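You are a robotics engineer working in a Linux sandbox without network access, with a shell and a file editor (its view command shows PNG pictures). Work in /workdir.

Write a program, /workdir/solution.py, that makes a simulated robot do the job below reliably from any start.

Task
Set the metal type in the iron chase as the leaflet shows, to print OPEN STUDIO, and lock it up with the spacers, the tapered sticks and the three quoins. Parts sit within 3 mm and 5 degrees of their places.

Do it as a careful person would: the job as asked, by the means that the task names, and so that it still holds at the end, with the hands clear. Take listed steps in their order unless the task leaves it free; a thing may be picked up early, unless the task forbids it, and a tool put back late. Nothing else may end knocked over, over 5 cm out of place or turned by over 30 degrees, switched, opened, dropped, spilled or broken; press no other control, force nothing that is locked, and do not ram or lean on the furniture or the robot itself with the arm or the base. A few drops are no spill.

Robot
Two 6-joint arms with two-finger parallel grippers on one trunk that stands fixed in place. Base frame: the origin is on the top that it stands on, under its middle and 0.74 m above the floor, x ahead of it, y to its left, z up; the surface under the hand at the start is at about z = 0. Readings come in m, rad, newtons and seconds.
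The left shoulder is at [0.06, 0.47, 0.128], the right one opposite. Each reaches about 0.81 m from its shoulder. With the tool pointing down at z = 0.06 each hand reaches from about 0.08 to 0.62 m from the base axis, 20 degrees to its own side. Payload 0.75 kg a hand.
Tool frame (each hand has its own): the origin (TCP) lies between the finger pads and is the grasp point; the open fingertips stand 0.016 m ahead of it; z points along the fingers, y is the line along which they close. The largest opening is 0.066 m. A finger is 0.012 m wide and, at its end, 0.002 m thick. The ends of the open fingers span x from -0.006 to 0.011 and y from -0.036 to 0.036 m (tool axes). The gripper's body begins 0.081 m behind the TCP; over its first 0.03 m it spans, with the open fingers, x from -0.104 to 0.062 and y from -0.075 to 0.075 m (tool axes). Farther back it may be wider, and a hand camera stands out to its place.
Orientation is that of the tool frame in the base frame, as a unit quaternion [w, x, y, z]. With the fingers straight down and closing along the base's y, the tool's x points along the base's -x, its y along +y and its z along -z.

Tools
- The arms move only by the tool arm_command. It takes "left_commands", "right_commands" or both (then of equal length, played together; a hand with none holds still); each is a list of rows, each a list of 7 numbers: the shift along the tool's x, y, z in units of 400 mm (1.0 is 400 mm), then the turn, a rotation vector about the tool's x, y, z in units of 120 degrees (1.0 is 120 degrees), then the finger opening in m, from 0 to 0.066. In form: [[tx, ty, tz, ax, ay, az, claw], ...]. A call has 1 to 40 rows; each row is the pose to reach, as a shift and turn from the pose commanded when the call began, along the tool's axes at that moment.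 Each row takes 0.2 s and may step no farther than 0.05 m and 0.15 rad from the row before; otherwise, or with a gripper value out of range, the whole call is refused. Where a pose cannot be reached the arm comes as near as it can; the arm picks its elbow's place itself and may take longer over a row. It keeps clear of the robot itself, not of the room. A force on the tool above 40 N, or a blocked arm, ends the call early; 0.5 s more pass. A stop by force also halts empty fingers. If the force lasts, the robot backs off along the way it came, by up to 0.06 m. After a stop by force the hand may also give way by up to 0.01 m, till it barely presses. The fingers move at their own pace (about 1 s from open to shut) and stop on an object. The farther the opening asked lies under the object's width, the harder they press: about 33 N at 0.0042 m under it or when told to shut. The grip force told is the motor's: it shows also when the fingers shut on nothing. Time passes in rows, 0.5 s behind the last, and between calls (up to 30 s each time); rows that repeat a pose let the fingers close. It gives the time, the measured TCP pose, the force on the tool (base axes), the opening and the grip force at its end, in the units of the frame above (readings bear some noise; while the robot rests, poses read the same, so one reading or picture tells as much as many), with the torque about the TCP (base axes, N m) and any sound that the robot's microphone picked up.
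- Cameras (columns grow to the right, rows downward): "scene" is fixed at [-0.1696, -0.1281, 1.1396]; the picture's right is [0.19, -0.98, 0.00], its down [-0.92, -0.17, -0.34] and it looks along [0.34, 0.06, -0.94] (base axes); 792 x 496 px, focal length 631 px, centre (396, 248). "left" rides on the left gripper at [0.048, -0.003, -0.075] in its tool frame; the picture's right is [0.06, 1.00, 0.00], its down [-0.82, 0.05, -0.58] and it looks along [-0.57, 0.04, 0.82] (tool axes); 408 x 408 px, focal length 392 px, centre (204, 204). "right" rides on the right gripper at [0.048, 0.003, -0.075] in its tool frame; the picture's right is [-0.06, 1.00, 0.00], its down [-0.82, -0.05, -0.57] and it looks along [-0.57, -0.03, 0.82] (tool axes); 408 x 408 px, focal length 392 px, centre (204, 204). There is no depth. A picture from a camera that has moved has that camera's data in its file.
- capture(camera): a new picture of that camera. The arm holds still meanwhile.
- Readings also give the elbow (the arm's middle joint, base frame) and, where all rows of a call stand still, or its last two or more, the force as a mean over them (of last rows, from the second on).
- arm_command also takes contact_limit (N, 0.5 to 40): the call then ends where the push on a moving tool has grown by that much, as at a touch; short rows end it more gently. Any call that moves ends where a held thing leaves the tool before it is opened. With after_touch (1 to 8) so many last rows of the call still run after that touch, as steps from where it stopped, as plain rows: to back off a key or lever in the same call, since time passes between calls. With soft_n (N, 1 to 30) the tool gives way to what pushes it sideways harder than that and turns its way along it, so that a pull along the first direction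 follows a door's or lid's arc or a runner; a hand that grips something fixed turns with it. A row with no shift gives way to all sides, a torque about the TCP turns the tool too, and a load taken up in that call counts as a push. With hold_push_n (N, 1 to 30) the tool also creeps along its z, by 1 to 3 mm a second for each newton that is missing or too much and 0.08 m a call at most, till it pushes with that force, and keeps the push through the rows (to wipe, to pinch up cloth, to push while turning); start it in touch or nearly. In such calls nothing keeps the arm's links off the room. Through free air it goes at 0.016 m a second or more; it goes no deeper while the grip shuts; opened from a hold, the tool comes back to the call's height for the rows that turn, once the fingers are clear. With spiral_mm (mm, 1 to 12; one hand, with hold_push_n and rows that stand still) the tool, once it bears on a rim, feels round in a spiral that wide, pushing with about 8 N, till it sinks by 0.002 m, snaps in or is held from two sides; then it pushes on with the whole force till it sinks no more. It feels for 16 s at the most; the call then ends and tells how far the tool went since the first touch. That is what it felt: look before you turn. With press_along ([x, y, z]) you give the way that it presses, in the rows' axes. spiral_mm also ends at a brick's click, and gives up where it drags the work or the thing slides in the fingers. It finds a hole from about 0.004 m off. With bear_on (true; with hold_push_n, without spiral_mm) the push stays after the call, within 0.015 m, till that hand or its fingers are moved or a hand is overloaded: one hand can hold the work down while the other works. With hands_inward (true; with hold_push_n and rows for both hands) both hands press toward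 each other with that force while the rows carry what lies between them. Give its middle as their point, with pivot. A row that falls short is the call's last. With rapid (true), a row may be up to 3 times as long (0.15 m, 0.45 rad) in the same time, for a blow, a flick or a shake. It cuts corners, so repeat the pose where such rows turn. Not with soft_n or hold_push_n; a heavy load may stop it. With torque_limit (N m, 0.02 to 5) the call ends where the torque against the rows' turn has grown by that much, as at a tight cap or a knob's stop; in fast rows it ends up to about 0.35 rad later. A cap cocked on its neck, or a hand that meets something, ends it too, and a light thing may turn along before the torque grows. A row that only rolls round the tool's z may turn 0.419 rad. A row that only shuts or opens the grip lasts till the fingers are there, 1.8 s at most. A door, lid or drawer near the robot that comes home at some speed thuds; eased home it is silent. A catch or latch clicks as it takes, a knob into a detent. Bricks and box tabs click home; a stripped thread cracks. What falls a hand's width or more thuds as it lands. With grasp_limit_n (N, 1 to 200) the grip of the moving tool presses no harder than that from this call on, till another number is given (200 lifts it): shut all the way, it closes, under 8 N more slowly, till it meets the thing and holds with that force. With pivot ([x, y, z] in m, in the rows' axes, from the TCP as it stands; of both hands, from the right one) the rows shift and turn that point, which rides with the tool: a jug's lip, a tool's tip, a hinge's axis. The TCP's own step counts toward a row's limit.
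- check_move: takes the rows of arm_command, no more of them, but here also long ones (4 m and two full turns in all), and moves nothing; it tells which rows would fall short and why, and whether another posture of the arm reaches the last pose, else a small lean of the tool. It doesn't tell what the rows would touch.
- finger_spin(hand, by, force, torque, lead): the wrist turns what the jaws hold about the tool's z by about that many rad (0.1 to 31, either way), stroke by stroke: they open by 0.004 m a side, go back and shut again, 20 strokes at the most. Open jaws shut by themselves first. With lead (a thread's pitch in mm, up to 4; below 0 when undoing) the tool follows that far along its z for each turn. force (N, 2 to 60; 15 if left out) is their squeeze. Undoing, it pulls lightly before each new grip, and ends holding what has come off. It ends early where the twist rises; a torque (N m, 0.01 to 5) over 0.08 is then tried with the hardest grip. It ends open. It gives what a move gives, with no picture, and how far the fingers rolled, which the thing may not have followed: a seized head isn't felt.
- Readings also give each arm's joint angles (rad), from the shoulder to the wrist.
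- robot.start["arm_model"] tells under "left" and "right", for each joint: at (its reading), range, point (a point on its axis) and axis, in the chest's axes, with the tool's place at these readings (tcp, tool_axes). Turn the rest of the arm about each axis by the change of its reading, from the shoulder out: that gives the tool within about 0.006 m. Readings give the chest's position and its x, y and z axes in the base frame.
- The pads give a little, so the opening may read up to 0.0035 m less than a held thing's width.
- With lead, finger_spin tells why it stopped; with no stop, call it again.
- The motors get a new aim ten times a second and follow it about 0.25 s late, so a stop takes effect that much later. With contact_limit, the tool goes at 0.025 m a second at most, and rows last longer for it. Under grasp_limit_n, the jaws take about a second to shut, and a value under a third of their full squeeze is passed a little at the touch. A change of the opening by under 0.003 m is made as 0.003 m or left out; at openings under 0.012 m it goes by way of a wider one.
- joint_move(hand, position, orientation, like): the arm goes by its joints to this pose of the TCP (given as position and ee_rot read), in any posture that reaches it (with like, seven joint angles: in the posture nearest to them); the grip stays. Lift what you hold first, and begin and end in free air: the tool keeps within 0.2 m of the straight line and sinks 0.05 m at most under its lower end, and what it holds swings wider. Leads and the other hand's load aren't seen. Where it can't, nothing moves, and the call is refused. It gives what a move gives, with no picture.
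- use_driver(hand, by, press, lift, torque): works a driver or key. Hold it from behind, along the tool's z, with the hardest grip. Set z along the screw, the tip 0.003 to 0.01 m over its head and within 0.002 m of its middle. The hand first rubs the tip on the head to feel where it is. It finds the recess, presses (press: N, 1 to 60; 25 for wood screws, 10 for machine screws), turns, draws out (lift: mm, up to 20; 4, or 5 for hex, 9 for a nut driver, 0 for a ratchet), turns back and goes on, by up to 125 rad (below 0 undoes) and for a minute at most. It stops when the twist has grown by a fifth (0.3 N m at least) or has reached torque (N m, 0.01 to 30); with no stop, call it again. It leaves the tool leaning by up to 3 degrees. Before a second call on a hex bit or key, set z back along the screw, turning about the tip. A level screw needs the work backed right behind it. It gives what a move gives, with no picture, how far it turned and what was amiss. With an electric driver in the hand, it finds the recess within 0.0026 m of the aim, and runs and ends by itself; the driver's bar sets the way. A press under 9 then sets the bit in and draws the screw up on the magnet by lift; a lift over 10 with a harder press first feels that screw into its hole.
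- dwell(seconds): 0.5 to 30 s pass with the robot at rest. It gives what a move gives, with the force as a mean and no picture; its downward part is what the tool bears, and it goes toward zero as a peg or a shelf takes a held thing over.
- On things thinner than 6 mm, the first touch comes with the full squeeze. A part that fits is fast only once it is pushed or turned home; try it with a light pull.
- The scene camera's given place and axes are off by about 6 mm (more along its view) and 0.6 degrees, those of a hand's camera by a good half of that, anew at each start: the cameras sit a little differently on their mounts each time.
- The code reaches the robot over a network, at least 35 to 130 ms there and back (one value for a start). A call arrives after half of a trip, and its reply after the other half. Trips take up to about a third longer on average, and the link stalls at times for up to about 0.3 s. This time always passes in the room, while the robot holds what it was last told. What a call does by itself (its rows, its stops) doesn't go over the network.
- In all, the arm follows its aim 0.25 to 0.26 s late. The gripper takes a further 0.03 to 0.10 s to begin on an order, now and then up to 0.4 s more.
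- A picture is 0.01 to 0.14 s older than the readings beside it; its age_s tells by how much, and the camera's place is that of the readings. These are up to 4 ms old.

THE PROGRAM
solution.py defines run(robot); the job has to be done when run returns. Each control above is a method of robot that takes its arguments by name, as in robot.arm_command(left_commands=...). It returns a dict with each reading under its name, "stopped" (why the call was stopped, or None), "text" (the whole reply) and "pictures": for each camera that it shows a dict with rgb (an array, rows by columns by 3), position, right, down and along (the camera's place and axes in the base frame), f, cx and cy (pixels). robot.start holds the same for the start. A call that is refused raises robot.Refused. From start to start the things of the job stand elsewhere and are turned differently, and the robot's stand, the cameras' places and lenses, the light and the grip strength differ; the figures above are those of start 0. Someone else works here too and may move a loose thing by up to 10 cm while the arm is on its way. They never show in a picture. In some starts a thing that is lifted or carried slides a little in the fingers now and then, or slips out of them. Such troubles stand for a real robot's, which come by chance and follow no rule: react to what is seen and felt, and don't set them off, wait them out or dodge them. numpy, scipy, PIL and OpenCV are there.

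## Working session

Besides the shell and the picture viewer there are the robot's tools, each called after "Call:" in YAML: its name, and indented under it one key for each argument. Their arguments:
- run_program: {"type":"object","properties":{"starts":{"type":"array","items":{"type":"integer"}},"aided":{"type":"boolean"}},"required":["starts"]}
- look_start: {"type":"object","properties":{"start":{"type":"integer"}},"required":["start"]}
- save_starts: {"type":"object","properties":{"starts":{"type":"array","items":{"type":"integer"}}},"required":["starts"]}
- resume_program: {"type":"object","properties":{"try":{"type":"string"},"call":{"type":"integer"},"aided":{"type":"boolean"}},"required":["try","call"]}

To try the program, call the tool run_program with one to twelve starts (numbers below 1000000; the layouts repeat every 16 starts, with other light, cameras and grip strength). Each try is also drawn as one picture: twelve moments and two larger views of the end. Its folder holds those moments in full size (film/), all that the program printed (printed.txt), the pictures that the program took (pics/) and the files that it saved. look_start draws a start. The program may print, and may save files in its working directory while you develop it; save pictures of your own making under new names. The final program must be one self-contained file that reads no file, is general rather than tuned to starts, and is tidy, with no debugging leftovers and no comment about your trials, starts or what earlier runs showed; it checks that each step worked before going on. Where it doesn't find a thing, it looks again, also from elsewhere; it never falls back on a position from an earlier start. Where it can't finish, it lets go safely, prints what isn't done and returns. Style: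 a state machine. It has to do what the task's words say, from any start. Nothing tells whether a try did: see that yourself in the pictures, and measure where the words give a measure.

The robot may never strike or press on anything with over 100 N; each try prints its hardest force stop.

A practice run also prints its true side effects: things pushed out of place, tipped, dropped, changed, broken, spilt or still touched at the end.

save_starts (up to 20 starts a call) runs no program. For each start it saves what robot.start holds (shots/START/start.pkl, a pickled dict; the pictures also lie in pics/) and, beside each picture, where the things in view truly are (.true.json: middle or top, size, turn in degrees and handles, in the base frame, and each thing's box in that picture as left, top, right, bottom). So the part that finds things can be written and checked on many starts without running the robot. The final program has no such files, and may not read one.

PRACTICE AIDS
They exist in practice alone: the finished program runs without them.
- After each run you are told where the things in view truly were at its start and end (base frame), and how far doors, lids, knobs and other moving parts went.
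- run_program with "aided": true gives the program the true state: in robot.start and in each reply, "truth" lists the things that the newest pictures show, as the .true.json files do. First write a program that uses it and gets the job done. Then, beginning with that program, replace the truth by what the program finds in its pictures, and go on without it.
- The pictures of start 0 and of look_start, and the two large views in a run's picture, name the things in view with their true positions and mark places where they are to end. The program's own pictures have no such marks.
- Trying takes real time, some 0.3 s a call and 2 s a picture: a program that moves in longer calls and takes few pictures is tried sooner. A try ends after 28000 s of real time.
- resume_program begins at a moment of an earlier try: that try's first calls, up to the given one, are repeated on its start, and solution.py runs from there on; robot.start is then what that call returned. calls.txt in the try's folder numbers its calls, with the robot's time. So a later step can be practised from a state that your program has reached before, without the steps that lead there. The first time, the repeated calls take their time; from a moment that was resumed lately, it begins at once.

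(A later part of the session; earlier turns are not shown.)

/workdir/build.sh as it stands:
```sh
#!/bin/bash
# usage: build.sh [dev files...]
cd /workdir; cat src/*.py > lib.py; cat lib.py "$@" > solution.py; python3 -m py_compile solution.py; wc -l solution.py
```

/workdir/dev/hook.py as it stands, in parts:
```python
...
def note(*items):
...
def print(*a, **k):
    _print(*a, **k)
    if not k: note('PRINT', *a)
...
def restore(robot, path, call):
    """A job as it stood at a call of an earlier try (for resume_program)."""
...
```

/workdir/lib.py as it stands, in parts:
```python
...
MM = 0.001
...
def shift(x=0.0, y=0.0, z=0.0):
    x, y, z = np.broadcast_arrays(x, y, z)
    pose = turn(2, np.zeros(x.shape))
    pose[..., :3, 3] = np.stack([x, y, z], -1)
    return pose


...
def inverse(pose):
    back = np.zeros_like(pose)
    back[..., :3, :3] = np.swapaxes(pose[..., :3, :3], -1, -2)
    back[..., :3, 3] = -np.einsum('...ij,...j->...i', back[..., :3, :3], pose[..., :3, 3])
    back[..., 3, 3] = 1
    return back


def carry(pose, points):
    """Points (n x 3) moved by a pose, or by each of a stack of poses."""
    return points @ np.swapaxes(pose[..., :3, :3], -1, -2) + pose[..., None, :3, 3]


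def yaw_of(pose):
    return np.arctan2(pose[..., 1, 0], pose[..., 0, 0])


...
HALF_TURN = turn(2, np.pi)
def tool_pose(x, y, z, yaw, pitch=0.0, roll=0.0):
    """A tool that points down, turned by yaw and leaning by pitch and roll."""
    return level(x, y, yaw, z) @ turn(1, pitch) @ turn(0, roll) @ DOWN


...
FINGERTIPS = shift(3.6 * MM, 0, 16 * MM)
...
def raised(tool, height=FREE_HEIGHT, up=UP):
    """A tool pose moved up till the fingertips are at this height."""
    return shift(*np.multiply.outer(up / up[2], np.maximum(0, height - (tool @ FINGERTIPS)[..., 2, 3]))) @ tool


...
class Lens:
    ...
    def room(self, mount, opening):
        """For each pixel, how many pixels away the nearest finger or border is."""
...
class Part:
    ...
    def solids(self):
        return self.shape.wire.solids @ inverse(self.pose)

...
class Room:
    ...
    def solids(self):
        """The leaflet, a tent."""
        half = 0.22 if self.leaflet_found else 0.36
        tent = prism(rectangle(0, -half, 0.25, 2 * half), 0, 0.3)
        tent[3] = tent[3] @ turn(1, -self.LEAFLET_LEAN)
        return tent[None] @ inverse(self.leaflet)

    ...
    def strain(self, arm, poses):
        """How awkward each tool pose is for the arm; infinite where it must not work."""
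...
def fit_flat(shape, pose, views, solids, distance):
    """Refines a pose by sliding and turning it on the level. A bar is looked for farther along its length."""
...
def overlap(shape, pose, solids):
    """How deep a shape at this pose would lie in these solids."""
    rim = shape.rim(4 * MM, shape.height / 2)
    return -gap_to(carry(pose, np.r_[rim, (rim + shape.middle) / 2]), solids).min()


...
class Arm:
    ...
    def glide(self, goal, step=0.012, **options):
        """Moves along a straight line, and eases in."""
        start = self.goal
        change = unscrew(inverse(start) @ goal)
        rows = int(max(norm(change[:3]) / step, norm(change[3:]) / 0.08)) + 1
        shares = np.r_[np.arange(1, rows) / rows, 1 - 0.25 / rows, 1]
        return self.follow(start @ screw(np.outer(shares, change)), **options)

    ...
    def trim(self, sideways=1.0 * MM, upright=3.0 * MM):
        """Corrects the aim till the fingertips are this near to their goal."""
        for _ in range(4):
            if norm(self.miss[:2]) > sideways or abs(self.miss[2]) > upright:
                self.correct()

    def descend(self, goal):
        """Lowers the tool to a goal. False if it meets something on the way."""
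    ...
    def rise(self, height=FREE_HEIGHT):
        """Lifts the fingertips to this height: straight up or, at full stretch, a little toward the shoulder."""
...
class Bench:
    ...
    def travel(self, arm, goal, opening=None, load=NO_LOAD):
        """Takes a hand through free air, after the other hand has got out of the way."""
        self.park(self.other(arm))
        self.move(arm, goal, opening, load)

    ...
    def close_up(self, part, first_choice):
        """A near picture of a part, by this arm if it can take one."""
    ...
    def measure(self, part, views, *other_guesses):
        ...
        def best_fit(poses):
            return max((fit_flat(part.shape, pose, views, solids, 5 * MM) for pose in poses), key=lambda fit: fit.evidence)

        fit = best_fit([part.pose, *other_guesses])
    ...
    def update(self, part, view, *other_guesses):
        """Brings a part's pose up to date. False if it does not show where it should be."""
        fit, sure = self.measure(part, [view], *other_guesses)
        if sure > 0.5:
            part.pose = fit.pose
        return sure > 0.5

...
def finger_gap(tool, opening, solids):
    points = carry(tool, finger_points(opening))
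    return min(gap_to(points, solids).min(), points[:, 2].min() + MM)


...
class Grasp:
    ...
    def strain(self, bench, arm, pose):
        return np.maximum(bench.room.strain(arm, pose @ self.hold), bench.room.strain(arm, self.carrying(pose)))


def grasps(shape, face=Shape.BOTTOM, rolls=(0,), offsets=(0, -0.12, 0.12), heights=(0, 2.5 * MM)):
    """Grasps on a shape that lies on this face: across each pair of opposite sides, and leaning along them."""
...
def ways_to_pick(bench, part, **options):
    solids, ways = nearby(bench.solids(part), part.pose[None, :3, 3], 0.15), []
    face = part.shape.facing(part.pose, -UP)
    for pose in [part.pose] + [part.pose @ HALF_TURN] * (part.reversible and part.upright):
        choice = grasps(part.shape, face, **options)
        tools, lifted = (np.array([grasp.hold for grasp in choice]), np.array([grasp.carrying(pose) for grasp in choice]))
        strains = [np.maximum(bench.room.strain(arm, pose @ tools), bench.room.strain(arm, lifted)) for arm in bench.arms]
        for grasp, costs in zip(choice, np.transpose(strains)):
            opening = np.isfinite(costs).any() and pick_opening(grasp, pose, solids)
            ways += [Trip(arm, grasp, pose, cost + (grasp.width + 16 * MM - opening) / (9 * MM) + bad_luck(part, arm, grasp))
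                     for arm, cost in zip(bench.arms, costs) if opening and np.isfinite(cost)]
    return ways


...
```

Call:
run_program:
  starts: [52,47,36,48,39,53,87,15]

```text
start 52: the program ran to its end; ended at 1528 s after 941 calls; force stops 0; side effects: none; picture: runs/030_start52/film.png
truly, at the start (base frame, m): iron chase middle [0.312, -0.015, 0.012], turned 9.0 degrees; short spacer bar middle [0.403, -0.242, 0.008], turned 105.0 degrees; long spacer bar middle [0.251, -0.177, 0.008], turned -10.0 degrees; star block middle [0.271, 0.169, 0.012], turned -132.0 degrees; letter n block middle [0.128, -0.08, 0.012], turned 20.0 degrees; letter e block middle [0.467, 0.168, 0.012], turned 23.0 degrees; letter o block middle [0.481, 0.256, 0.012], turned -146.0 degrees; star block middle [0.349, 0.22, 0.012], turned 47.0 degrees; letter o block middle [0.262, 0.468, 0.012], turned -102.0 degrees; letter i block middle [0.025, 0.227, 0.012], turned -4.0 degrees; letter d block middle [0.074, 0.074, 0.012], turned -73.0 degrees; letter u block middle [0.2, 0.138, 0.012], turned 123.0 degrees; letter t block middle [0.169, 0.221, 0.012], turned 144.0 degrees; letter s block middle [0.407, 0.148, 0.012], turned -162.0 degrees; thin spacer strip middle [0.373, -0.306, 0.008], turned 179.0 degrees; long tapered stick middle [0.054, -0.26, 0.008], turned -115.0 degrees
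truly, at the end (base frame, m): iron chase middle [0.312, -0.015, 0.012], turned 9.0 degrees; short spacer bar middle [0.213, -0.008, 0.016], turned -171.0 degrees; long spacer bar middle [0.289, 0.05, 0.016], turned -171.0 degrees; star block middle [0.23, 0.011, 0.02], turned 9.0 degrees; letter n block middle [0.256, 0.015, 0.02], turned 9.0 degrees; letter e block middle [0.282, 0.019, 0.02], turned 9.0 degrees; letter p block middle [0.305, 0.023, 0.02], turned 9.0 degrees; letter o block middle [0.241, -0.037, 0.02], turned -171.0 degrees; star block middle [0.357, 0.031, 0.02], turned -171.0 degrees; letter o block middle [0.332, 0.027, 0.02], turned 9.0 degrees; letter i block middle [0.263, -0.034, 0.02], turned -171.0 degrees; letter d block middle [0.284, -0.031, 0.02], turned 9.0 degrees; letter u block middle [0.311, -0.027, 0.02], turned 9.0 degrees; letter t block middle [0.338, -0.023, 0.02], turned 9.0 degrees; letter s block middle [0.363, -0.019, 0.02], turned 9.0 degrees; thin spacer strip middle [0.297, -0.004, 0.016], turned 9.0 degrees
Trouble: forced drop of the N block.
Trouble: forced drop of the E block.
Trouble: forced drop of the thin strip.
Trouble: forced drop of the O block.
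Trouble: forced drop of the blue quoin.
The forme is set and locked up.
real 798 s, cpu 125 s, done 20

start 47: the program crashed; ended at 795 s after 486 calls; force stops 0; side effects: none; picture: runs/030_start47/film.png
truly, at the start (base frame, m): iron chase middle [0.286, -0.012, 0.012], turned -91.0 degrees; short spacer bar middle [0.447, -0.05, 0.008], turned -180.0 degrees; long spacer bar middle [0.136, -0.248, 0.008], turned 7.0 degrees; star block middle [0.318, 0.227, 0.012], turned -18.0 degrees; letter n block middle [0.299, 0.302, 0.012], turned 133.0 degrees; letter e block middle [0.416, 0.359, 0.012], turned -72.0 degrees; letter p block middle [0.2, 0.149, 0.012], turned 112.0 degrees; letter o block middle [0.42, 0.097, 0.012], turned 86.0 degrees; star block middle [0.039, 0.084, 0.012], turned 83.0 degrees; letter o block middle [0.235, 0.22, 0.012], turned 77.0 degrees; letter i block middle [0.106, 0.303, 0.012], turned -95.0 degrees; letter d block middle [0.101, 0.027, 0.012], turned 124.0 degrees; letter u block middle [0.348, 0.382, 0.012], turned 165.0 degrees; letter t block middle [0.177, 0.29, 0.012], turned -24.0 degrees; letter s block middle [0.39, 0.3, 0.012], turned -125.0 degrees; thin spacer strip middle [0.349, -0.227, 0.008], turned -95.0 degrees
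truly, at the end (base frame, m): iron chase middle [0.286, -0.012, 0.012], turned -91.0 degrees; short spacer bar middle [0.309, 0.084, 0.016], turned -91.0 degrees; long spacer bar middle [0.354, 0.0, 0.016], turned 89.0 degrees; star block middle [0.323, -0.064, 0.02], turned 90.0 degrees; letter n block middle [0.325, 0.039, 0.02], turned 89.0 degrees; letter e block middle [0.325, 0.012, 0.02], turned -91.0 degrees; letter p block middle [0.324, -0.012, 0.02], turned -91.0 degrees; letter o block middle [0.42, 0.097, 0.012], turned 86.0 degrees; star block middle [0.325, 0.064, 0.02], turned -91.0 degrees; letter o block middle [0.324, -0.039, 0.02], turned 90.0 degrees; letter i block middle [0.106, 0.303, 0.012], turned -95.0 degrees; letter d block middle [0.101, 0.027, 0.012], turned 124.0 degrees; letter u block middle [0.348, 0.382, 0.012], turned 165.0 degrees; letter t block middle [0.177, 0.29, 0.012], turned -24.0 degrees; letter s block middle [0.39, 0.3, 0.012], turned -125.0 degrees; thin spacer strip middle [0.292, -0.04, 0.012], turned -91.0 degrees
Trouble: forced drop of the long spacer.
Trouble: forced drop of the E block.
Trouble: forced drop of the P block.
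Trouble: forced drop of the O block.
Trouble: forced drop of the thin strip.
real 435 s, cpu 73 s, done 8
Traceback (most recent call last):
  File "solution.py", line 2509, in run
    try: (globals().get('experiment') or _run)(_Rec(robot))
         ~~~~~~~~~~~~~~~~~~~~~~~~~~~~~~~~~~~~~^^^^^^^^^^^^^
  File "solution.py", line 2435, in run
    job.run(job.choose)
    ~~~~~~~^^^^^^^^^^^^
  File "solution.py", line 2105, in run
    state = state()
  File "solution.py", line 2487, in choose
    return super().choose()
           ~~~~~~~~~~~~~~^^
  File "solution.py", line 2179, in choose
    self.trip = (plan_carry if self.part.upright else plan_hand_over)(bench, self.part)
                ~~~~~~~~~~~~~~~~~~~~~~~~~~~~~~~~~~~~~~~~~~~~~~~~~~~~~^^^^^^^^^^^^^^^^^^
  File "solution.py", line 1987, in plan_hand_over
    for picks in itertools.chain([ways_to_pick(bench, part, offsets=offsets)], awkward_picks(bench, part)):
                 ~~~~~~~~~~~~~~~^^^^^^^^^^^^^^^^^^^^^^^^^^^^^^^^^^^^^^^^^^^^^^^^^^^^^^^^^^^^^^^^^^^^^^^^^^
  File "solution.py", line 1862, in awkward_picks
    yield ways_to_pick(bench, part, rolls=(-roll, roll))
          ~~~~~~~~~~~~^^^^^^^^^^^^^^^^^^^^^^^^^^^^^^^^^^
  File "solution.py", line 1850, in ways_to_pick
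    strains = [np.maximum(bench.room.strain(arm, pose @ tools), bench.room.strain(arm, lifted)) for arm in bench.arms]
                                                 ~~~~~^~~~~~~
ValueError: matmul: Input operand 1 has a mismatch in its core dimension 0, with gufunc signature (n?,k),(k,m?)->(n?,m?) (size 0 is different from 4)

start 36: the program ran to its end; ended at 1925 s after 1147 calls; force stops 0; side effects: none; picture: runs/030_start36/film.png
truly, at the start (base frame, m): iron chase middle [0.312, -0.015, 0.012], turned 9.0 degrees; short spacer bar middle [0.403, -0.242, 0.008], turned 105.0 degrees; long spacer bar middle [0.251, -0.177, 0.008], turned -10.0 degrees; star block middle [0.271, 0.169, 0.012], turned -132.0 degrees; letter n block middle [0.128, -0.08, 0.012], turned 20.0 degrees; letter e block middle [0.467, 0.168, 0.012], turned 23.0 degrees; letter p block middle [0.254, 0.311, 0.012], turned -112.0 degrees; letter o block middle [0.481, 0.256, 0.012], turned -146.0 degrees; star block middle [0.349, 0.22, 0.012], turned 47.0 degrees; letter o block middle [0.262, 0.468, 0.012], turned -102.0 degrees; letter i block middle [0.025, 0.227, 0.012], turned -4.0 degrees; letter d block middle [0.074, 0.074, 0.012], turned -73.0 degrees; letter u block middle [0.2, 0.138, 0.012], turned 123.0 degrees; letter t block middle [0.169, 0.221, 0.012], turned 144.0 degrees; letter s block middle [0.407, 0.148, 0.012], turned -162.0 degrees; thin spacer strip middle [0.373, -0.306, 0.008], turned 179.0 degrees
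truly, at the end (base frame, m): iron chase middle [0.312, -0.015, 0.012], turned 9.0 degrees; short spacer bar middle [0.213, -0.007, 0.016], turned -171.0 degrees; long spacer bar middle [0.289, 0.05, 0.016], turned -171.0 degrees; star block middle [0.23, 0.012, 0.02], turned 9.0 degrees; letter n block middle [0.256, 0.015, 0.02], turned -171.0 degrees; letter e block middle [0.282, 0.019, 0.02], turned 9.0 degrees; letter p block middle [0.305, 0.023, 0.02], turned 9.0 degrees; letter o block middle [0.241, -0.037, 0.02], turned 9.0 degrees; star block middle [0.357, 0.031, 0.02], turned -171.0 degrees; letter o block middle [0.332, 0.027, 0.02], turned 9.0 degrees; letter i block middle [0.263, -0.034, 0.02], turned -171.0 degrees; letter d block middle [0.284, -0.031, 0.02], turned 9.0 degrees; letter u block middle [0.311, -0.027, 0.02], turned 9.0 degrees; letter t block middle [0.338, -0.023, 0.02], turned 9.0 degrees; letter s block middle [0.363, -0.019, 0.02], turned 9.0 degrees; thin spacer strip middle [0.297, -0.004, 0.016], turned 9.0 degrees
Trouble: forced drop of the long spacer.
Trouble: the left hand was stopped as it rose: stopped in row 5 (left hand): the held thing left the tool; the commanded pose is now the measured one.
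Trouble: forced drop of the star block.
Trouble: forced drop of the E block.
Trouble: forced drop of the D block.
Trouble: forced drop of the short stick.
Trouble: the right hand was stopped on its way: stopped in row 7 (right hand): the held thing left the tool; the commanded pose is now the measured one.
Trouble: forced drop of the green quoin.
Trouble: forced drop of the blue quoin.
Trouble: the left hand was stopped as it rose: stopped in row 5 (left hand): the held thing left the tool; the commanded pose is now the measured one.
Trouble: no free way for the left hand.
Trouble: the left hand was stopped as it rose: stopped in row 5 (left hand): the held thing left the tool; the commanded pose is now the measured one.
Trouble: a pose is out of reach.
The forme is set and locked up.
real 1028 s, cpu 202 s, done 20

start 48: the program ran to its end; ended at 1873 s after 1092 calls; force stops 0; side effects: none; picture: runs/030_start48/film.png
truly, at the start (base frame, m): iron chase middle [0.266, -0.03, 0.012], turned -96.0 degrees; short spacer bar middle [0.331, -0.285, 0.008], turned -46.0 degrees; long spacer bar middle [0.112, 0.076, 0.008], turned 69.0 degrees; star block middle [0.383, 0.244, 0.012], turned -139.0 degrees; letter n block middle [0.3, 0.299, 0.012], turned -86.0 degrees; letter e block middle [0.277, 0.377, 0.012], turned -88.0 degrees; letter p block middle [0.278, 0.139, 0.012], turned 16.0 degrees; letter o block middle [0.451, 0.355, 0.012], turned 67.0 degrees; star block middle [0.18, 0.356, 0.012], turned -48.0 degrees; letter o block middle [0.037, 0.273, 0.012], turned -76.0 degrees; letter i block middle [0.103, -0.114, 0.012], turned -99.0 degrees; letter d block middle [0.419, 0.457, 0.012], turned 18.0 degrees; letter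 u block middle [0.374, 0.183, 0.012], turned 60.0 degrees; letter t block middle [0.182, 0.279, 0.012], turned 81.0 degrees; letter s block middle [0.094, 0.292, 0.012], turned -171.0 degrees; thin spacer strip middle [0.471, -0.43, 0.008], turned 81.0 degrees
truly, at the end (base frame, m): iron chase middle [0.266, -0.03, 0.012], turned -96.0 degrees; short spacer bar middle [0.299, 0.063, 0.016], turned 84.0 degrees; long spacer bar middle [0.335, -0.024, 0.016], turned 84.0 degrees; star block middle [0.299, -0.085, 0.02], turned -96.0 degrees; letter n block middle [0.31, 0.016, 0.02], turned 84.0 degrees; letter e block middle [0.307, -0.01, 0.02], turned -96.0 degrees; letter p block middle [0.305, -0.034, 0.02], turned -96.0 degrees; letter o block middle [0.263, 0.044, 0.02], turned -96.0 degrees; star block middle [0.313, 0.042, 0.02], turned -96.0 degrees; letter o block middle [0.302, -0.06, 0.02], turned 84.0 degrees; letter i block middle [0.26, 0.022, 0.02], turned -96.0 degrees; letter d block middle [0.258, 0.001, 0.02], turned -96.0 degrees; letter u block middle [0.255, -0.026, 0.02], turned -96.0 degrees; letter t block middle [0.252, -0.053, 0.02], turned -96.0 degrees; letter s block middle [0.25, -0.079, 0.02], turned -96.0 degrees; thin spacer strip middle [0.281, -0.019, 0.016], turned 84.0 degrees
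Trouble: forced drop of the short spacer.
Trouble: forced drop of the long spacer.
Trouble: forced drop of the thin strip.
Trouble: forced drop of the O block.
Trouble: forced drop of the U block.
Trouble: the U block did not come down on the bare table.
Trouble: the U block is not where it was.
Trouble: forced drop of the T block.
Trouble: forced drop of the S block.
Trouble: forced drop of the long stick.
Trouble: forced drop of the blue quoin.
The forme is set and locked up.
real 968 s, cpu 166 s, done 20

start 39: the program ran to its end; ended at 1637 s after 946 calls; force stops 0; side effects: none; picture: runs/030_start39/film.png
truly, at the start (base frame, m): iron chase middle [0.334, -0.015, 0.012], turned -9.0 degrees; long spacer bar middle [0.203, -0.19, 0.008], turned 165.0 degrees; star block middle [0.122, 0.148, 0.012], turned -109.0 degrees; letter n block middle [0.263, 0.44, 0.012], turned 10.0 degrees; letter e block middle [0.149, 0.072, 0.012], turned 67.0 degrees; letter p block middle [0.424, 0.357, 0.012], turned 0.0 degrees; letter o block middle [0.012, 0.146, 0.012], turned -70.0 degrees; star block middle [0.265, 0.374, 0.012], turned 140.0 degrees; letter o block middle [0.122, 0.351, 0.012], turned -71.0 degrees; letter i block middle [0.343, 0.381, 0.012], turned 128.0 degrees; letter d block middle [0.466, 0.295, 0.012], turned -86.0 degrees; letter u block middle [0.18, 0.25, 0.012], turned -171.0 degrees; letter t block middle [0.399, 0.14, 0.012], turned 135.0 degrees; letter s block middle [0.414, 0.223, 0.012], turned 24.0 degrees; thin spacer strip middle [0.265, -0.273, 0.008], turned -18.0 degrees; long tapered stick middle [0.278, -0.332, 0.008], turned 0.0 degrees
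truly, at the end (base frame, m): iron chase middle [0.334, -0.015, 0.012], turned -9.0 degrees; short spacer bar middle [0.243, 0.023, 0.016], turned -9.0 degrees; long spacer bar middle [0.332, 0.055, 0.016], turned -9.0 degrees; star block middle [0.265, 0.036, 0.02], turned -9.0 degrees; letter n block middle [0.29, 0.032, 0.02], turned 171.0 degrees; letter e block middle [0.316, 0.027, 0.02], turned -9.0 degrees; letter p block middle [0.34, 0.023, 0.02], turned -9.0 degrees; letter o block middle [0.366, 0.019, 0.02], turned 171.0 degrees; star block middle [0.391, 0.015, 0.02], turned -9.0 degrees; letter o block middle [0.26, -0.014, 0.02], turned 171.0 degrees; letter i block middle [0.282, -0.018, 0.02], turned -9.0 degrees; letter d block middle [0.303, -0.021, 0.02], turned -9.0 degrees; letter u block middle [0.33, -0.026, 0.02], turned -9.0 degrees; letter t block middle [0.356, -0.03, 0.02], turned -9.0 degrees; letter s block middle [0.381, -0.034, 0.02], turned -9.0 degrees; thin spacer strip middle [0.324, 0.001, 0.016], turned 171.0 degrees
Trouble: the S block lies the other way round.
Trouble: forced drop of the short stick.
Trouble: forced drop of the long stick.
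Trouble: forced drop of the red quoin.
Trouble: the red quoin lies the other way round.
Trouble: the red quoin lies the other way round.
Trouble: forced drop of the blue quoin.
The forme is set and locked up.
real 851 s, cpu 150 s, done 20

start 53: the program ran to its end; ended at 1747 s after 1061 calls; force stops 0; side effects: none; picture: runs/030_start53/film.png
truly, at the start (base frame, m): iron chase middle [0.301, -0.032, 0.012], turned -86.0 degrees; short spacer bar middle [0.155, -0.203, 0.008], turned 16.0 degrees; long spacer bar middle [0.34, -0.21, 0.008], turned -16.0 degrees; star block middle [0.068, 0.091, 0.012], turned 153.0 degrees; letter n block middle [0.333, 0.479, 0.012], turned 6.0 degrees; letter e block middle [0.226, 0.295, 0.012], turned -129.0 degrees; letter p block middle [0.202, 0.368, 0.012], turned 84.0 degrees; letter o block middle [0.436, 0.148, 0.012], turned 80.0 degrees; star block middle [0.137, 0.065, 0.012], turned -59.0 degrees; letter o block middle [0.385, 0.292, 0.012], turned -143.0 degrees; letter i block middle [0.117, 0.236, 0.012], turned 18.0 degrees; letter d block middle [0.46, 0.283, 0.012], turned -106.0 degrees; letter u block middle [0.359, 0.138, 0.012], turned 168.0 degrees; letter t block middle [0.507, 0.389, 0.012], turned 5.0 degrees; letter s block middle [0.143, 0.122, 0.012], turned -86.0 degrees; thin spacer strip middle [0.298, -0.299, 0.008], turned 22.0 degrees
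truly, at the end (base frame, m): iron chase middle [0.301, -0.032, 0.012], turned -86.0 degrees; short spacer bar middle [0.317, 0.065, 0.016], turned -86.0 degrees; long spacer bar middle [0.368, -0.015, 0.016], turned -86.0 degrees; star block middle [0.334, 0.047, 0.02], turned -86.0 degrees; letter n block middle [0.336, 0.021, 0.02], turned 94.0 degrees; letter e block middle [0.338, -0.006, 0.02], turned -86.0 degrees; letter p block middle [0.339, -0.029, 0.02], turned -86.0 degrees; letter o block middle [0.341, -0.056, 0.02], turned 94.0 degrees; star block middle [0.343, -0.081, 0.02], turned 94.0 degrees; letter o block middle [0.284, 0.04, 0.02], turned -86.0 degrees; letter i block middle [0.286, 0.018, 0.02], turned 94.0 degrees; letter d block middle [0.287, -0.003, 0.02], turned -86.0 degrees; letter u block middle [0.289, -0.031, 0.02], turned -86.0 degrees; letter t block middle [0.291, -0.058, 0.02], turned -86.0 degrees; letter s block middle [0.293, -0.083, 0.02], turned -86.0 degrees; thin spacer strip middle [0.313, -0.019, 0.016], turned -86.0 degrees
Trouble: forced drop of the short spacer.
Trouble: forced drop of the long spacer.
Trouble: forced drop of the N block.
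Trouble: forced drop of the P block.
Trouble: forced drop of the thin strip.
Trouble: forced drop of the O block.
Trouble: stopped.
Trouble: forced drop of the red quoin.
The forme is set and locked up.
real 902 s, cpu 155 s, done 20

start 87: the program crashed; ended at 849 s after 517 calls; force stops 0; side effects: none; picture: runs/030_start87/film.png
truly, at the start (base frame, m): iron chase middle [0.334, -0.015, 0.012], turned -9.0 degrees; short spacer bar middle [0.224, -0.496, 0.008], turned -97.0 degrees; long spacer bar middle [0.203, -0.19, 0.008], turned 165.0 degrees; star block middle [0.122, 0.148, 0.012], turned -109.0 degrees; letter n block middle [0.263, 0.44, 0.012], turned 10.0 degrees; letter e block middle [0.149, 0.072, 0.012], turned 67.0 degrees; letter p block middle [0.424, 0.357, 0.012], turned 0.0 degrees; letter o block middle [0.012, 0.146, 0.012], turned -70.0 degrees; star block middle [0.265, 0.374, 0.012], turned 140.0 degrees; letter o block middle [0.122, 0.351, 0.012], turned -71.0 degrees; letter i block middle [0.343, 0.381, 0.012], turned 128.0 degrees; letter d block middle [0.466, 0.295, 0.012], turned -86.0 degrees; letter u block middle [0.18, 0.25, 0.012], turned -171.0 degrees; letter t block middle [0.399, 0.14, 0.012], turned 135.0 degrees; letter s block middle [0.414, 0.223, 0.012], turned 24.0 degrees; thin spacer strip middle [0.265, -0.273, 0.008], turned -18.0 degrees
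truly, at the end (base frame, m): iron chase middle [0.334, -0.015, 0.012], turned -9.0 degrees; short spacer bar middle [0.243, 0.023, 0.016], turned 171.0 degrees; long spacer bar middle [0.332, 0.054, 0.016], turned 171.0 degrees; star block middle [0.391, 0.015, 0.02], turned -9.0 degrees; letter n block middle [0.29, 0.032, 0.02], turned 171.0 degrees; letter e block middle [0.316, 0.027, 0.02], turned -9.0 degrees; letter p block middle [0.34, 0.023, 0.02], turned -9.0 degrees; letter o block middle [0.26, -0.014, 0.02], turned 170.0 degrees; star block middle [0.265, 0.036, 0.02], turned -9.0 degrees; letter o block middle [0.366, 0.019, 0.02], turned 171.0 degrees; letter i block middle [0.33, 0.043, 0.043], turned -42.0 degrees; letter d block middle [0.466, 0.295, 0.012], turned -86.0 degrees; letter u block middle [0.18, 0.25, 0.012], turned -171.0 degrees; letter t block middle [0.399, 0.14, 0.012], turned 135.0 degrees; thin spacer strip middle [0.323, 0.001, 0.016], turned 171.0 degrees; long tapered stick middle [0.278, -0.332, 0.008], turned 0.0 degrees
Trouble: forced drop of the short spacer.
Trouble: forced drop of the long spacer.
Trouble: forced drop of the star block.
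Trouble: forced drop of the thin strip.
Trouble: forced drop of the O block.
Trouble: forced drop of the I block.
real 537 s, cpu 136 s, done 9
Traceback (most recent call last):
  File "solution.py", line 2509, in run
    try: (globals().get('experiment') or _run)(_Rec(robot))
         ~~~~~~~~~~~~~~~~~~~~~~~~~~~~~~~~~~~~~^^^^^^^^^^^^^
  File "solution.py", line 2435, in run
    job.run(job.choose)
    ~~~~~~~^^^^^^^^^^^^
  File "solution.py", line 2105, in run
    state = state()
  File "solution.py", line 2487, in choose
    return super().choose()
           ~~~~~~~~~~~~~~^^
  File "solution.py", line 2179, in choose
    self.trip = (plan_carry if self.part.upright else plan_hand_over)(bench, self.part)
                ~~~~~~~~~~~~~~~~~~~~~~~~~~~~~~~~~~~~~~~~~~~~~~~~~~~~~^^^^^^^^^^^^^^^^^^
  File "solution.py", line 1890, in plan_carry
    for ways in itertools.chain([picks], awkward_picks(bench, part)):
                ~~~~~~~~~~~~~~~^^^^^^^^^^^^^^^^^^^^^^^^^^^^^^^^^^^^^
  File "solution.py", line 1862, in awkward_picks
    yield ways_to_pick(bench, part, rolls=(-roll, roll))
          ~~~~~~~~~~~~^^^^^^^^^^^^^^^^^^^^^^^^^^^^^^^^^^
  File "solution.py", line 1850, in ways_to_pick
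    strains = [np.maximum(bench.room.strain(arm, pose @ tools), bench.room.strain(arm, lifted)) for arm in bench.arms]
                                                 ~~~~~^~~~~~~
ValueError: matmul: Input operand 1 has a mismatch in its core dimension 0, with gufunc signature (n?,k),(k,m?)->(n?,m?) (size 0 is different from 4)

start 15: the program ran to its end; ended at 1976 s after 1133 calls; force stops 0; side effects: none; picture: runs/030_start15/film.png
truly, at the start (base frame, m): iron chase middle [0.286, -0.012, 0.012], turned -91.0 degrees; short spacer bar middle [0.447, -0.05, 0.008], turned -180.0 degrees; long spacer bar middle [0.136, -0.248, 0.008], turned 7.0 degrees; star block middle [0.318, 0.227, 0.012], turned -18.0 degrees; letter n block middle [0.299, 0.302, 0.012], turned 133.0 degrees; letter e block middle [0.416, 0.359, 0.012], turned -72.0 degrees; letter p block middle [0.2, 0.149, 0.012], turned 112.0 degrees; letter o block middle [0.42, 0.097, 0.012], turned 86.0 degrees; star block middle [0.039, 0.084, 0.012], turned 83.0 degrees; letter o block middle [0.235, 0.22, 0.012], turned 77.0 degrees; letter i block middle [0.106, 0.303, 0.012], turned -95.0 degrees; letter d block middle [0.101, 0.027, 0.012], turned 124.0 degrees; letter u block middle [0.348, 0.382, 0.012], turned 165.0 degrees; letter t block middle [0.177, 0.29, 0.012], turned -24.0 degrees; letter s block middle [0.39, 0.3, 0.012], turned -125.0 degrees; thin spacer strip middle [0.349, -0.227, 0.008], turned -95.0 degrees
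truly, at the end (base frame, m): iron chase middle [0.286, -0.012, 0.012], turned -91.0 degrees; short spacer bar middle [0.309, 0.084, 0.016], turned -91.0 degrees; long spacer bar middle [0.354, 0.0, 0.016], turned 89.0 degrees; star block middle [0.325, 0.064, 0.02], turned 89.0 degrees; letter n block middle [0.325, 0.039, 0.02], turned 89.0 degrees; letter e block middle [0.325, 0.012, 0.02], turned -91.0 degrees; letter p block middle [0.324, -0.012, 0.02], turned -91.0 degrees; letter o block middle [0.275, 0.061, 0.02], turned 89.0 degrees; star block middle [0.324, -0.064, 0.02], turned -91.0 degrees; letter o block middle [0.324, -0.038, 0.02], turned 89.0 degrees; letter i block middle [0.275, 0.039, 0.02], turned -91.0 degrees; letter d block middle [0.275, 0.018, 0.02], turned -91.0 degrees; letter u block middle [0.274, -0.009, 0.02], turned -91.0 degrees; letter t block middle [0.274, -0.036, 0.02], turned -91.0 degrees; letter s block middle [0.274, -0.062, 0.02], turned -91.0 degrees; thin spacer strip middle [0.299, 0.001, 0.016], turned 89.0 degrees
Trouble: forced drop of the short spacer.
Trouble: forced drop of the long spacer.
Trouble: forced drop of the star block.
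Trouble: forced drop of the E block.
Trouble: forced drop of the thin strip.
Trouble: forced drop of the T block.
Trouble: forced drop of the long stick.
Trouble: forced drop of the green quoin.
Trouble: forced drop of the blue quoin.
The forme is set and locked up.
real 998 s, cpu 174 s, done 20
```

```bash
cd /workdir; tail -14 runs/030_start47/log.txt | cut -c1-190; echo; tail -22 runs/030_start87/log.txt | cut -c1-190; echo; grep -a -B3 -A8 "other way" runs/030_start39/log.txt | cut -c1-170 | grep -av "block s0\|spacer s0"; cat dev/replay.py; cat show.py
```

```text
483 chase s0.86 n477 d[ 0.1 -0.4  0.4][-0.   0.1 -0. ]
483 short spacer s0.73 n17 d[-3.3 -1.7  0. ][-0.   0.   1.8] 0.4888
483 long spacer s0.68 n8 d[-1.4  0.6  0. ][-0.  -0.  -0.1] 0.4758
483 star block s0.80 n35 d[ 0.1 -0.7 -0. ][0.  0.  0.1] 0.8672
483 N block s0.79 n95 d[-0.  -0.4  0. ][ 0.   0.  -0.1] 1
483 E block s0.79 n134 d[-0.2 -0.2  0. ][-0.   0.  -0.2] 0.9998
483 P block s0.76 n122 d[-0.2  0.1  0. ][0.  0.  0.8] 0.9999
483 O block s0.85 n128 d[0.1 0.4 0. ][0. 0. 1.] 0.9999
483 star block s0.79 n59 d[0.1 0.3 0. ][-0.   0.  -0.2] 0.9348
483 thin strip s0.85 n52 d[ 0.  -0.1 -0. ][ 0. -0. -0.] 0.9354
486 chase s0.93 n177 d[ 0.1 -0.1  0.1][ 0.3 -0.   0. ]
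486 short spacer s0.87 n22 d[ 3.3  1.  -0. ][-0.   0.  -1.9] 0.9922
486 offset mean[-0.  -0.5] max[-0.  -0.4]
486 PRINT real 435 s, cpu 73 s, done 8

493 plan I block left cost0.9 w15 lean0 
496 I block s0.85 n37 d[ 0.2  0.1 -0. ][ 0.   0.  -0.2] 0.966
499 grip l miss[ 0.6 -0.3 -0.1] F[ 1.7 -0.5  5.7] w14.3 0.015
505 FORCED I block at [-19.7 -27. ]
505 PRINT Trouble: forced drop of the I block.
513 locate I block [(5, 56, 0.89), (5, 55, 0.89), (4, 30, 0.88), (4, 30, 0.87), (2, 12, 0.5), (0, 10, 0.47)]
513 chase s0.90 n626 d[0.3 0.3 0.4][-0.   0.1 -0. ]
513 short spacer s0.74 n12 d[-3.   0.7  0. ][-0.  -0.  -0.1] 0.9829
513 long spacer s0.83 n21 d[-0.5  0.5  0. ][-0.  -0.   0.4] 0.9724
513 star block s0.86 n94 d[ 0.1 -0.1  0. ][-0.   0.   0.1] 0.8958
513 N block s0.81 n141 d[ 0.  -0.2  0. ][-0.   0.  -0.2] 0.9984
513 E block s0.76 n36 d[-0.1 -0.   0. ][-0.   0.  -0.7] 0.987
513 P block s0.76 n95 d[ 0.1 -0.3  0. ][-0.   0.   0.7] 0.9984
513 O block s0.81 n136 d[-0.   0.3  0. ][0. 0. 0.] 0.9993
513 star block s0.83 n99 d[-0.   0.2  0. ][ 0.   0.  -0.1] 0.893
513 thin strip s0.92 n33 d[-0.4 -0.3 -0. ][0.  0.  0.3] 0.9388
513 O block s0.92 n139 d[ 0. -0.  0.][-0.   0.  -0.1] 0.9997
513 I block s0.89 n115 d[-0. -0.  0.][0.  0.  0.1] 0.9955
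517 chase s0.94 n189 d[-0.2 -0.2  0.2][ 0.2 -0.1 -0. ]
517 short spacer s0.70 n19 d[-8.4  0.  -0. ][0.  0.  0.1] 0.9808
517 offset mean[-11.3   0.7] max[-11.3   0.7]
517 PRINT real 537 s, cpu 136 s, done 9

483 plan S block left cost1.7 w42 lean20 
486 flip S block 9.4 22.4 0.54 0.81
486 PRINT Trouble: the S block lies the other way round.
494 flip S block 69.9 58.2 0.85 0.76
494 plan S block left cost1.7 w25 lean20 
496 flip S block 18.3 7.9 0.79 0.53
499 grip l miss[ 0.5 -0.1  0.1] F[ 0.  -1.   6.1] w24.5 0.025
502 held s0.58 n46 d[ 0.5 -0.2  0.4][-0.2 -1.1  0.3] l miss[ 0.1 -0.4  2.1] F[-10.1  13.2  -3.8] w24.5
502 chase s0.83 n25 d[ 0.6 -0.   0. ][ 0. -0.  0.]
--
720 plan red quoin right cost4.4 w36 lean90 MEET[340. -80. 100.] take w19 angle91 gap6.2
722 flip red quoin 5.5 7.5 0.64 0.74
722 red quoin s0.74 n20 d[-0.2 -0.1 -0. ][  0.1   1.  180. ] 0.9956
722 PRINT Trouble: the red quoin lies the other way round.
730 chase s0.80 n659 d[-0.1  0.1 -0. ][0.1 0.1 0. ]
730 short stick s0.75 n23 d[0.4 1.4 0. ][ 0.  0. -1.] 0.9978
730 long stick s0.73 n58 d[ 0.3  0.4 -0. ][ 0.   0.  -0.2] 0.9966
730 flip red quoin 13.7 19.2 0.65 0.75
730 red quoin s0.75 n52 d[-0.2 -0.1  0.3][  -0.2   -2.5 -180. ] 0.9999
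--
755 plan red quoin left cost1.1 w36 lean10 
757 flip red quoin 1.9 8.4 0.47 0.75
757 red quoin s0.75 n22 d[ 1.  -0.1  0. ][ -0.    0.  178.1] 0.9998
757 PRINT Trouble: the red quoin lies the other way round.
766 flip red quoin 33 16.6 0.86 0.68
766 red quoin s0.86 n71 d[ 0.  -0.2  0. ][0.  0.  0.2] 0.9991
"""Rebuild arms and views from a recorded run."""
import sys,pickle,re
sys.path.insert(0,'/workdir')
import lib
lib.note=lambda *a:None
from lib import *
np.set_printoptions(precision=3, suppress=True, linewidth=200)
class Stub:
    class Refused(Exception): pass
Bench.allows=lambda b,arm,tool,o: b.room.body_clearance(tool)>0.02
def load(path):
    d=pickle.load(open(path+'/rec.pkl','rb')); rec=d['rec']
    r=Stub(); r.start=rec[0][2]
    arms={h:Arm(r,h) for h in ('left','right')}; views=[]
    for n,(name,kw,rep) in enumerate(rec[1:],1):
        if isinstance(rep,tuple): continue
        if name=='capture':
            if kw['camera'] in arms:
                v=View(arms[kw['camera']],rep['pictures'][kw['camera']]); v.n=n; views.append(v)
        elif 'left_position' in rep:
            for a in arms.values(): a.take(rep)
    return list(arms.values()),views,d
def mosaic(views,z,cell=0.001,x=(-0.1,0.72),y=(-0.62,0.6)):
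    X,Y=np.meshgrid(np.arange(x[1],x[0],-cell),np.arange(y[1],y[0],-cell),indexing='ij')
    P=np.stack([X,Y,np.full_like(X,z)],-1); out=np.zeros(X.shape+(3,),np.uint8); best=np.zeros(X.shape)
    for v in views:
        px=v.pixels(P); s=v.eye-P; q=(s[...,2]/norm(s))**6/norm(s)*(sample(v.room,px)>10)
        m=q>best; out[m]=sample(v.rgb,px)[m]; best[m]=q[m]
    return out
def loadcal(path):
    arms,views,d=load(path); e,tools,wood,n=pickle.load(open(path+'/cal.pkl','rb'))
    for a,x,w in zip(arms,e,wood): a.kinematics.adopt(x); a.wood=w
    for v,t,k in zip(views,tools,n): v.settle(inverse(v.arm.kinematics.pose(v.joints))@t); v.matches=k
    return arms,views,d
def draw(im,px,col=(0,255,255),sc=1,closed=True):
    cv2.polylines(im,[(np.clip((px+.5)*sc-.5,-1e4,1e4)*16).round().astype(np.int32)],closed,col,1,cv2.LINE_AA,4)
def big(rgb,sc,gamma=1): return cv2.resize((255*(rgb/255.)**gamma).astype(np.uint8),None,fx=sc,fy=sc,interpolation=cv2.INTER_CUBIC)
def benchat(path,call=None):
    """A Bench as it stood at a snapshot, with all views (calibrated)."""
    arms,views,d=load(path)
    for a,e,w in zip(arms,d['errors'],d['wood']): a.kinematics.adopt(e); a.wood=w; a.lose_aim()
    for v in views: v.settle()
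    b=Bench(arms[0].robot); b.arms=arms; b.room.set_leaflet(d['leaflet'])
    snap=d['snaps'][max(k for k in d['snaps'] if k<=(call or 1e9))]
    for k,(p,pose) in enumerate(zip([b.chase]+b.parts,snap['poses'] if call else d['poses'])):
        p.lost=snap['lost'][k] if 'lost' in snap else pose is None
        if pose is not None: p.pose=pose
    b.set_parts=[b.parts[k] for k in snap['done']]
    return b,views,d
def overlay(b,views,name='view/a.png',z=0.016,cell=0.001,x=(-0.1,0.72),y=(-0.62,0.6)):
    im=mosaic(views,z,cell,x,y)
    for p in [b.chase]+b.parts:
        if not p.lost:
            P=carry(p.pose,at_height(p.shape.outline,0)); draw(im,np.c_[(y[1]-P[:,1])/cell,(x[1]-P[:,0])/cell])
    cv2.imwrite(name,im[...,::-1])
def drawwire(im,v,shape,pose,col=(0,255,0),sc=1):
    pieces=shape.wire.pieces(carry(inverse(pose),v.eye[None])[0])
    ok=~hidden(carry(pose,pieces.mean(1)),v.eye,shape.wire.solids@inverse(pose))
    for e in pieces[ok]: draw(im,v.pixels(carry(pose,e)),col,sc,False)
def sheet(ims,cols=3,name='view/a.png'):
    ims=list(ims); cols=min(cols,len(ims))
    while len(ims)%cols: ims.append(ims[0]*0)
    cv2.imwrite(name,np.vstack([np.hstack(ims[k:k+cols]) for k in range(0,len(ims),cols)])[...,::-1])
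def crop(im,centre,half):
    x,y=np.round(centre).astype(int); return np.pad(im,((half*4,half*4),(half*4,half*4),(0,0)))[np.clip(y,0,len(im))+3*half:np.clip(y,0,len(im))+5*half,np.clip(x,0,len(im))+3*half:np.clip(x,0,len(im))+5*half].copy()
"""show.py RUN call [call...]: pictures with the fits made on them."""
from dev.replay import *
b,views,d=benchat('runs/'+sys.argv[1]); byname={p.name:p for p in [b.chase]+b.parts}; ims=[]
sc=1.2 if len(sys.argv)>4 else 1.8
for n in map(int,sys.argv[2:]):
    v=min(views,key=lambda v:abs(v.n-n)); im=big(v.rgb,sc,0.7)
    for m,k,pose in d['fits']:
        if m==v.n: drawwire(im,v,byname[k].shape,pose,(0,255,255) if k=='chase' else (0,255,0),sc)
    cv2.putText(im,str(v.n),(5,20),0,0.7,(255,255,255),2); ims.append(im)
sheet(ims,3)
```

```bash
cd /workdir && python3 show.py 030_start87 509 511 513 517 && grep -a "short spacer s" runs/030_start*/log.txt | awk '{print $1,$4,$5,$6,$7,$8,$9}' | cut -c10-70 | awk '{d=$0; sub(/.*d\[ */,"",d); split(d,a," "); if (a[1]+0>2 || a[1]+0<-2) print}' | head -40
```

```text
start15/log.txt:835 s0.68 n16 d[-3.5 -1.6 -0. ][
start15/log.txt:838 s0.86 n18 d[ 4. 0.8 -0.
start36/log.txt:173 s0.85 n24 d[-3. 0.1 -0. ][-0.
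start36/log.txt:178 s0.81 n24 d[ 3.4 -0.3 -0.
start47/log.txt:305 s0.76 n31 d[-3.5 -0.6 0. ][-0.
start47/log.txt:308 s0.80 n18 d[ 2.8 0.1 -0.
start47/log.txt:483 s0.73 n17 d[-3.3 -1.7 0. ][-0.
start47/log.txt:486 s0.87 n22 d[ 3.3 1. -0.
start48/log.txt:495 s0.55 n47 d[-3. -0.8 0. ][0.
start48/log.txt:498 s0.76 n21 d[ 3.4 1.4 -0.
start87/log.txt:513 s0.74 n12 d[-3. 0.7 0. ][-0.
start87/log.txt:517 s0.70 n19 d[-8.4 0. -0. ][0.
```

View /workdir/view/a.png

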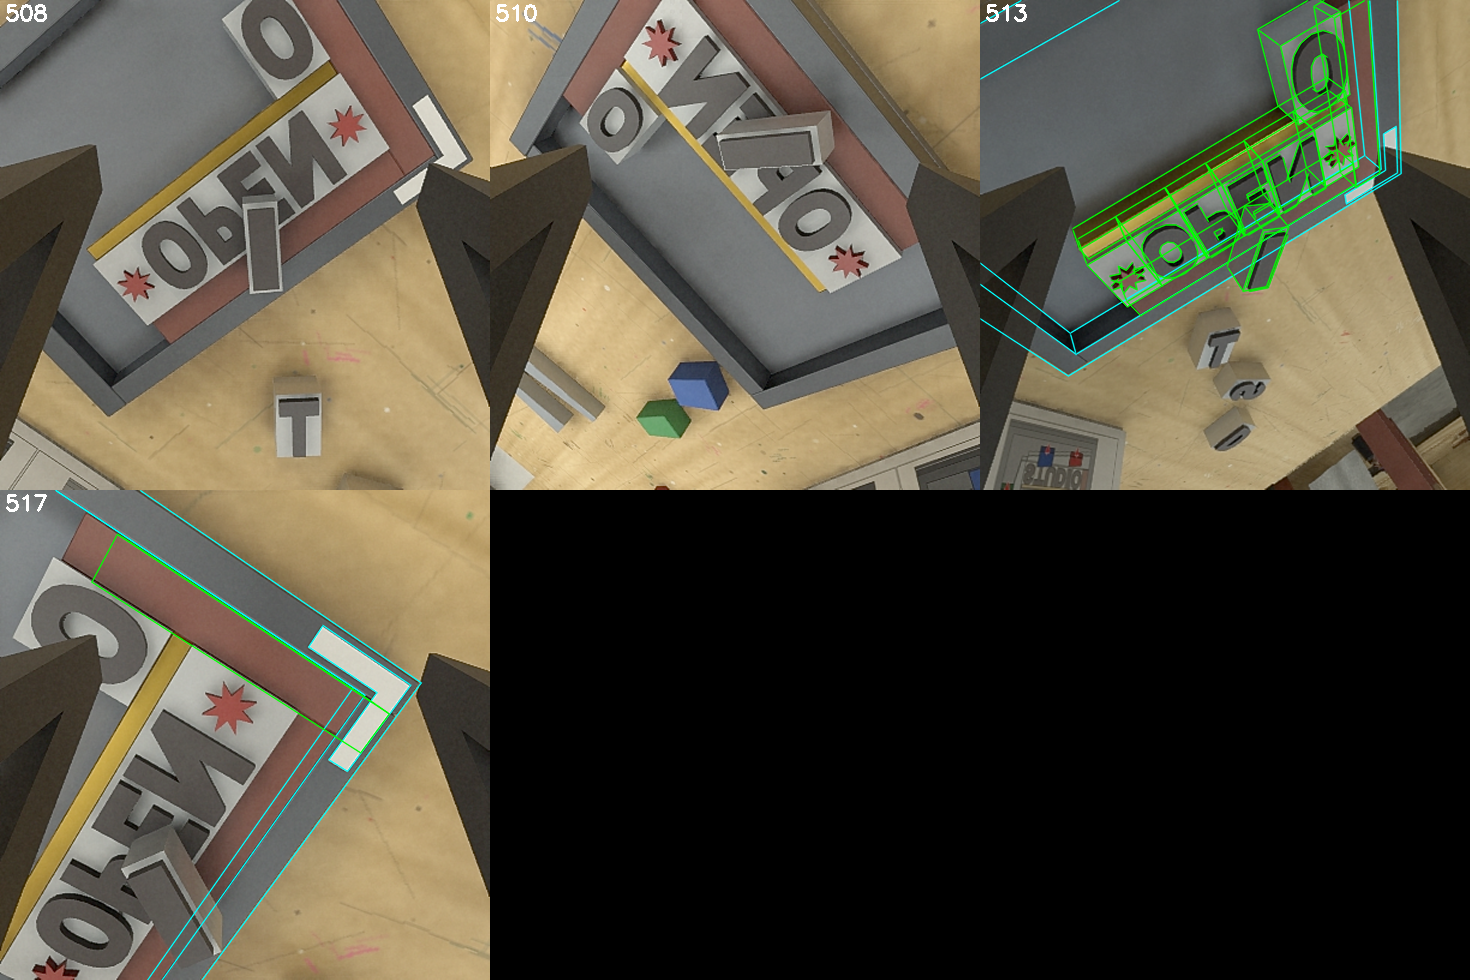

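```bash
cd /workdir && cat > /tmp/e.py <<'EOF'
from dev.ed import *
sub('70_bench', """            return max((fit_flat(part.shape, pose, views, solids, 5 * MM) for pose in poses), key=lambda fit: fit.evidence)
""", """            fits = [fit_flat(part.shape, pose, views, solids, reach) for pose in poses for reach in (5 * MM, 1.5 * MM)]
            return max(fits, key=lambda fit: fit.evidence - 3 * max(0, overlap(part.shape, fit.pose, solids) / MM - 1.5))
""")
sub('75_plan', """    for pose in [part.pose] + [part.pose @ HALF_TURN] * (part.reversible and part.upright):
        choice = grasps(part.shape, face, **options)
""", """    choice = grasps(part.shape, face, **options)
    for pose in [part.pose] + [part.pose @ HALF_TURN] * (part.reversible and part.upright) if choice else ():
""")
EOF
PYTHONPATH=. python3 /tmp/e.py
cat > dev/x_drag.py <<'EOF'
def experiment(robot):
    job = restore(robot, '030_start47', 486); b = job.bench
    part = next(p for p in b.parts if p.name == 'thin strip'); arm = b.arms[1]
    for press, way in ((3 * MM, 1), (5 * MM, 1), (8 * MM, -1)):
        mid = carry(part.pose, part.shape.middle[None])[0]
        yaws = np.radians([0, 90, 180, 270]) + yaw_of(b.chase.pose)
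        tools = np.array([tool_pose(mid[0], mid[1], part.top, y) @ inverse(FINGERTIPS) for y in yaws])
        gaps = np.array([finger_gap(t, 0, b.solids(part)) for t in tools]); print(gaps / MM, b.room.strain(arm, tools))
        tool = tools[np.argmin(b.room.strain(arm, tools) - 1000 * gaps)]
        b.travel(arm, raised(tool), 0); arm.trim(0.9 * MM)
        arm.descend(tool); note('at', arm)
        arm.glide(shift(z=-press) @ tool, step=3 * MM); note('pressed', arm)
        move = b.chase.pose[:3, 0] * 0.02 * way
        arm.glide(shift(*move) @ shift(z=-press) @ tool, step=3 * MM); note('dragged', arm)
        arm.rise()
        old = part.pose
        v = b.close_up(part, arm); ok = b.update(part, v, shift(*move) @ part.pose, shift(*move / 2) @ part.pose)
        print(press, ok, (part.pose - old)[:3, 3] / MM)
EOF
./build.sh dev/hook.py dev/x_drag.py; tail -3 runs/030_start47/calls.txt
```

```text
2533 solution.py
484 793.5 s arm_command
485 794.8 s arm_command
486 794.9 s capture
```

Call:
resume_program:
  try: "030_start47"
  call: 486

```text
start 47: the program ran to its end; ended at 835 s after 26 calls; force stops 0; side effects: none; picture: runs/031_start47/film.png
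truly, at the start (base frame, m): iron chase middle [0.286, -0.012, 0.012], turned -91.0 degrees; short spacer bar middle [0.447, -0.05, 0.008], turned -180.0 degrees; long spacer bar middle [0.136, -0.248, 0.008], turned 7.0 degrees; star block middle [0.318, 0.227, 0.012], turned -18.0 degrees; letter n block middle [0.299, 0.302, 0.012], turned 133.0 degrees; letter e block middle [0.416, 0.359, 0.012], turned -72.0 degrees; letter p block middle [0.2, 0.149, 0.012], turned 112.0 degrees; letter o block middle [0.42, 0.097, 0.012], turned 86.0 degrees; star block middle [0.039, 0.084, 0.012], turned 83.0 degrees; letter o block middle [0.235, 0.22, 0.012], turned 77.0 degrees; letter i block middle [0.106, 0.303, 0.012], turned -95.0 degrees; letter d block middle [0.101, 0.027, 0.012], turned 124.0 degrees; letter u block middle [0.348, 0.382, 0.012], turned 165.0 degrees; letter t block middle [0.177, 0.29, 0.012], turned -24.0 degrees; letter s block middle [0.39, 0.3, 0.012], turned -125.0 degrees; thin spacer strip middle [0.349, -0.227, 0.008], turned -95.0 degrees
truly, at the end (base frame, m): iron chase middle [0.286, -0.012, 0.012], turned -91.0 degrees; short spacer bar middle [0.309, 0.084, 0.016], turned -91.0 degrees; long spacer bar middle [0.354, 0.0, 0.016], turned 89.0 degrees; star block middle [0.324, -0.064, 0.02], turned 90.0 degrees; letter n block middle [0.325, 0.039, 0.02], turned 89.0 degrees; letter e block middle [0.325, 0.012, 0.02], turned -91.0 degrees; letter p block middle [0.324, -0.012, 0.02], turned -91.0 degrees; letter o block middle [0.42, 0.097, 0.012], turned 86.0 degrees; star block middle [0.325, 0.064, 0.02], turned -91.0 degrees; letter o block middle [0.324, -0.039, 0.02], turned 90.0 degrees; letter i block middle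 [0.106, 0.303, 0.012], turned -95.0 degrees; letter d block middle [0.101, 0.027, 0.012], turned 124.0 degrees; letter u block middle [0.348, 0.382, 0.012], turned 165.0 degrees; letter t block middle [0.177, 0.29, 0.012], turned -24.0 degrees; letter s block middle [0.39, 0.3, 0.012], turned -125.0 degrees; thin spacer strip middle [0.285, -0.03, 0.012], turned -92.0 degrees
[2.5 2.4 0.7 2.4] [0.  0.7 0.  0. ]
0.003 True [-7.4  0.8  0. ]
[8.  7.4 5.9 7.4] [0.  0.8 0.  0. ]
0.005 True [-10.6   0.8   0. ]
[8. 8. 8. 8.] [0. 1. 0. 0.]
0.008 False [0. 0. 0.]
real 15 s, cpu 1 s, done 8
```

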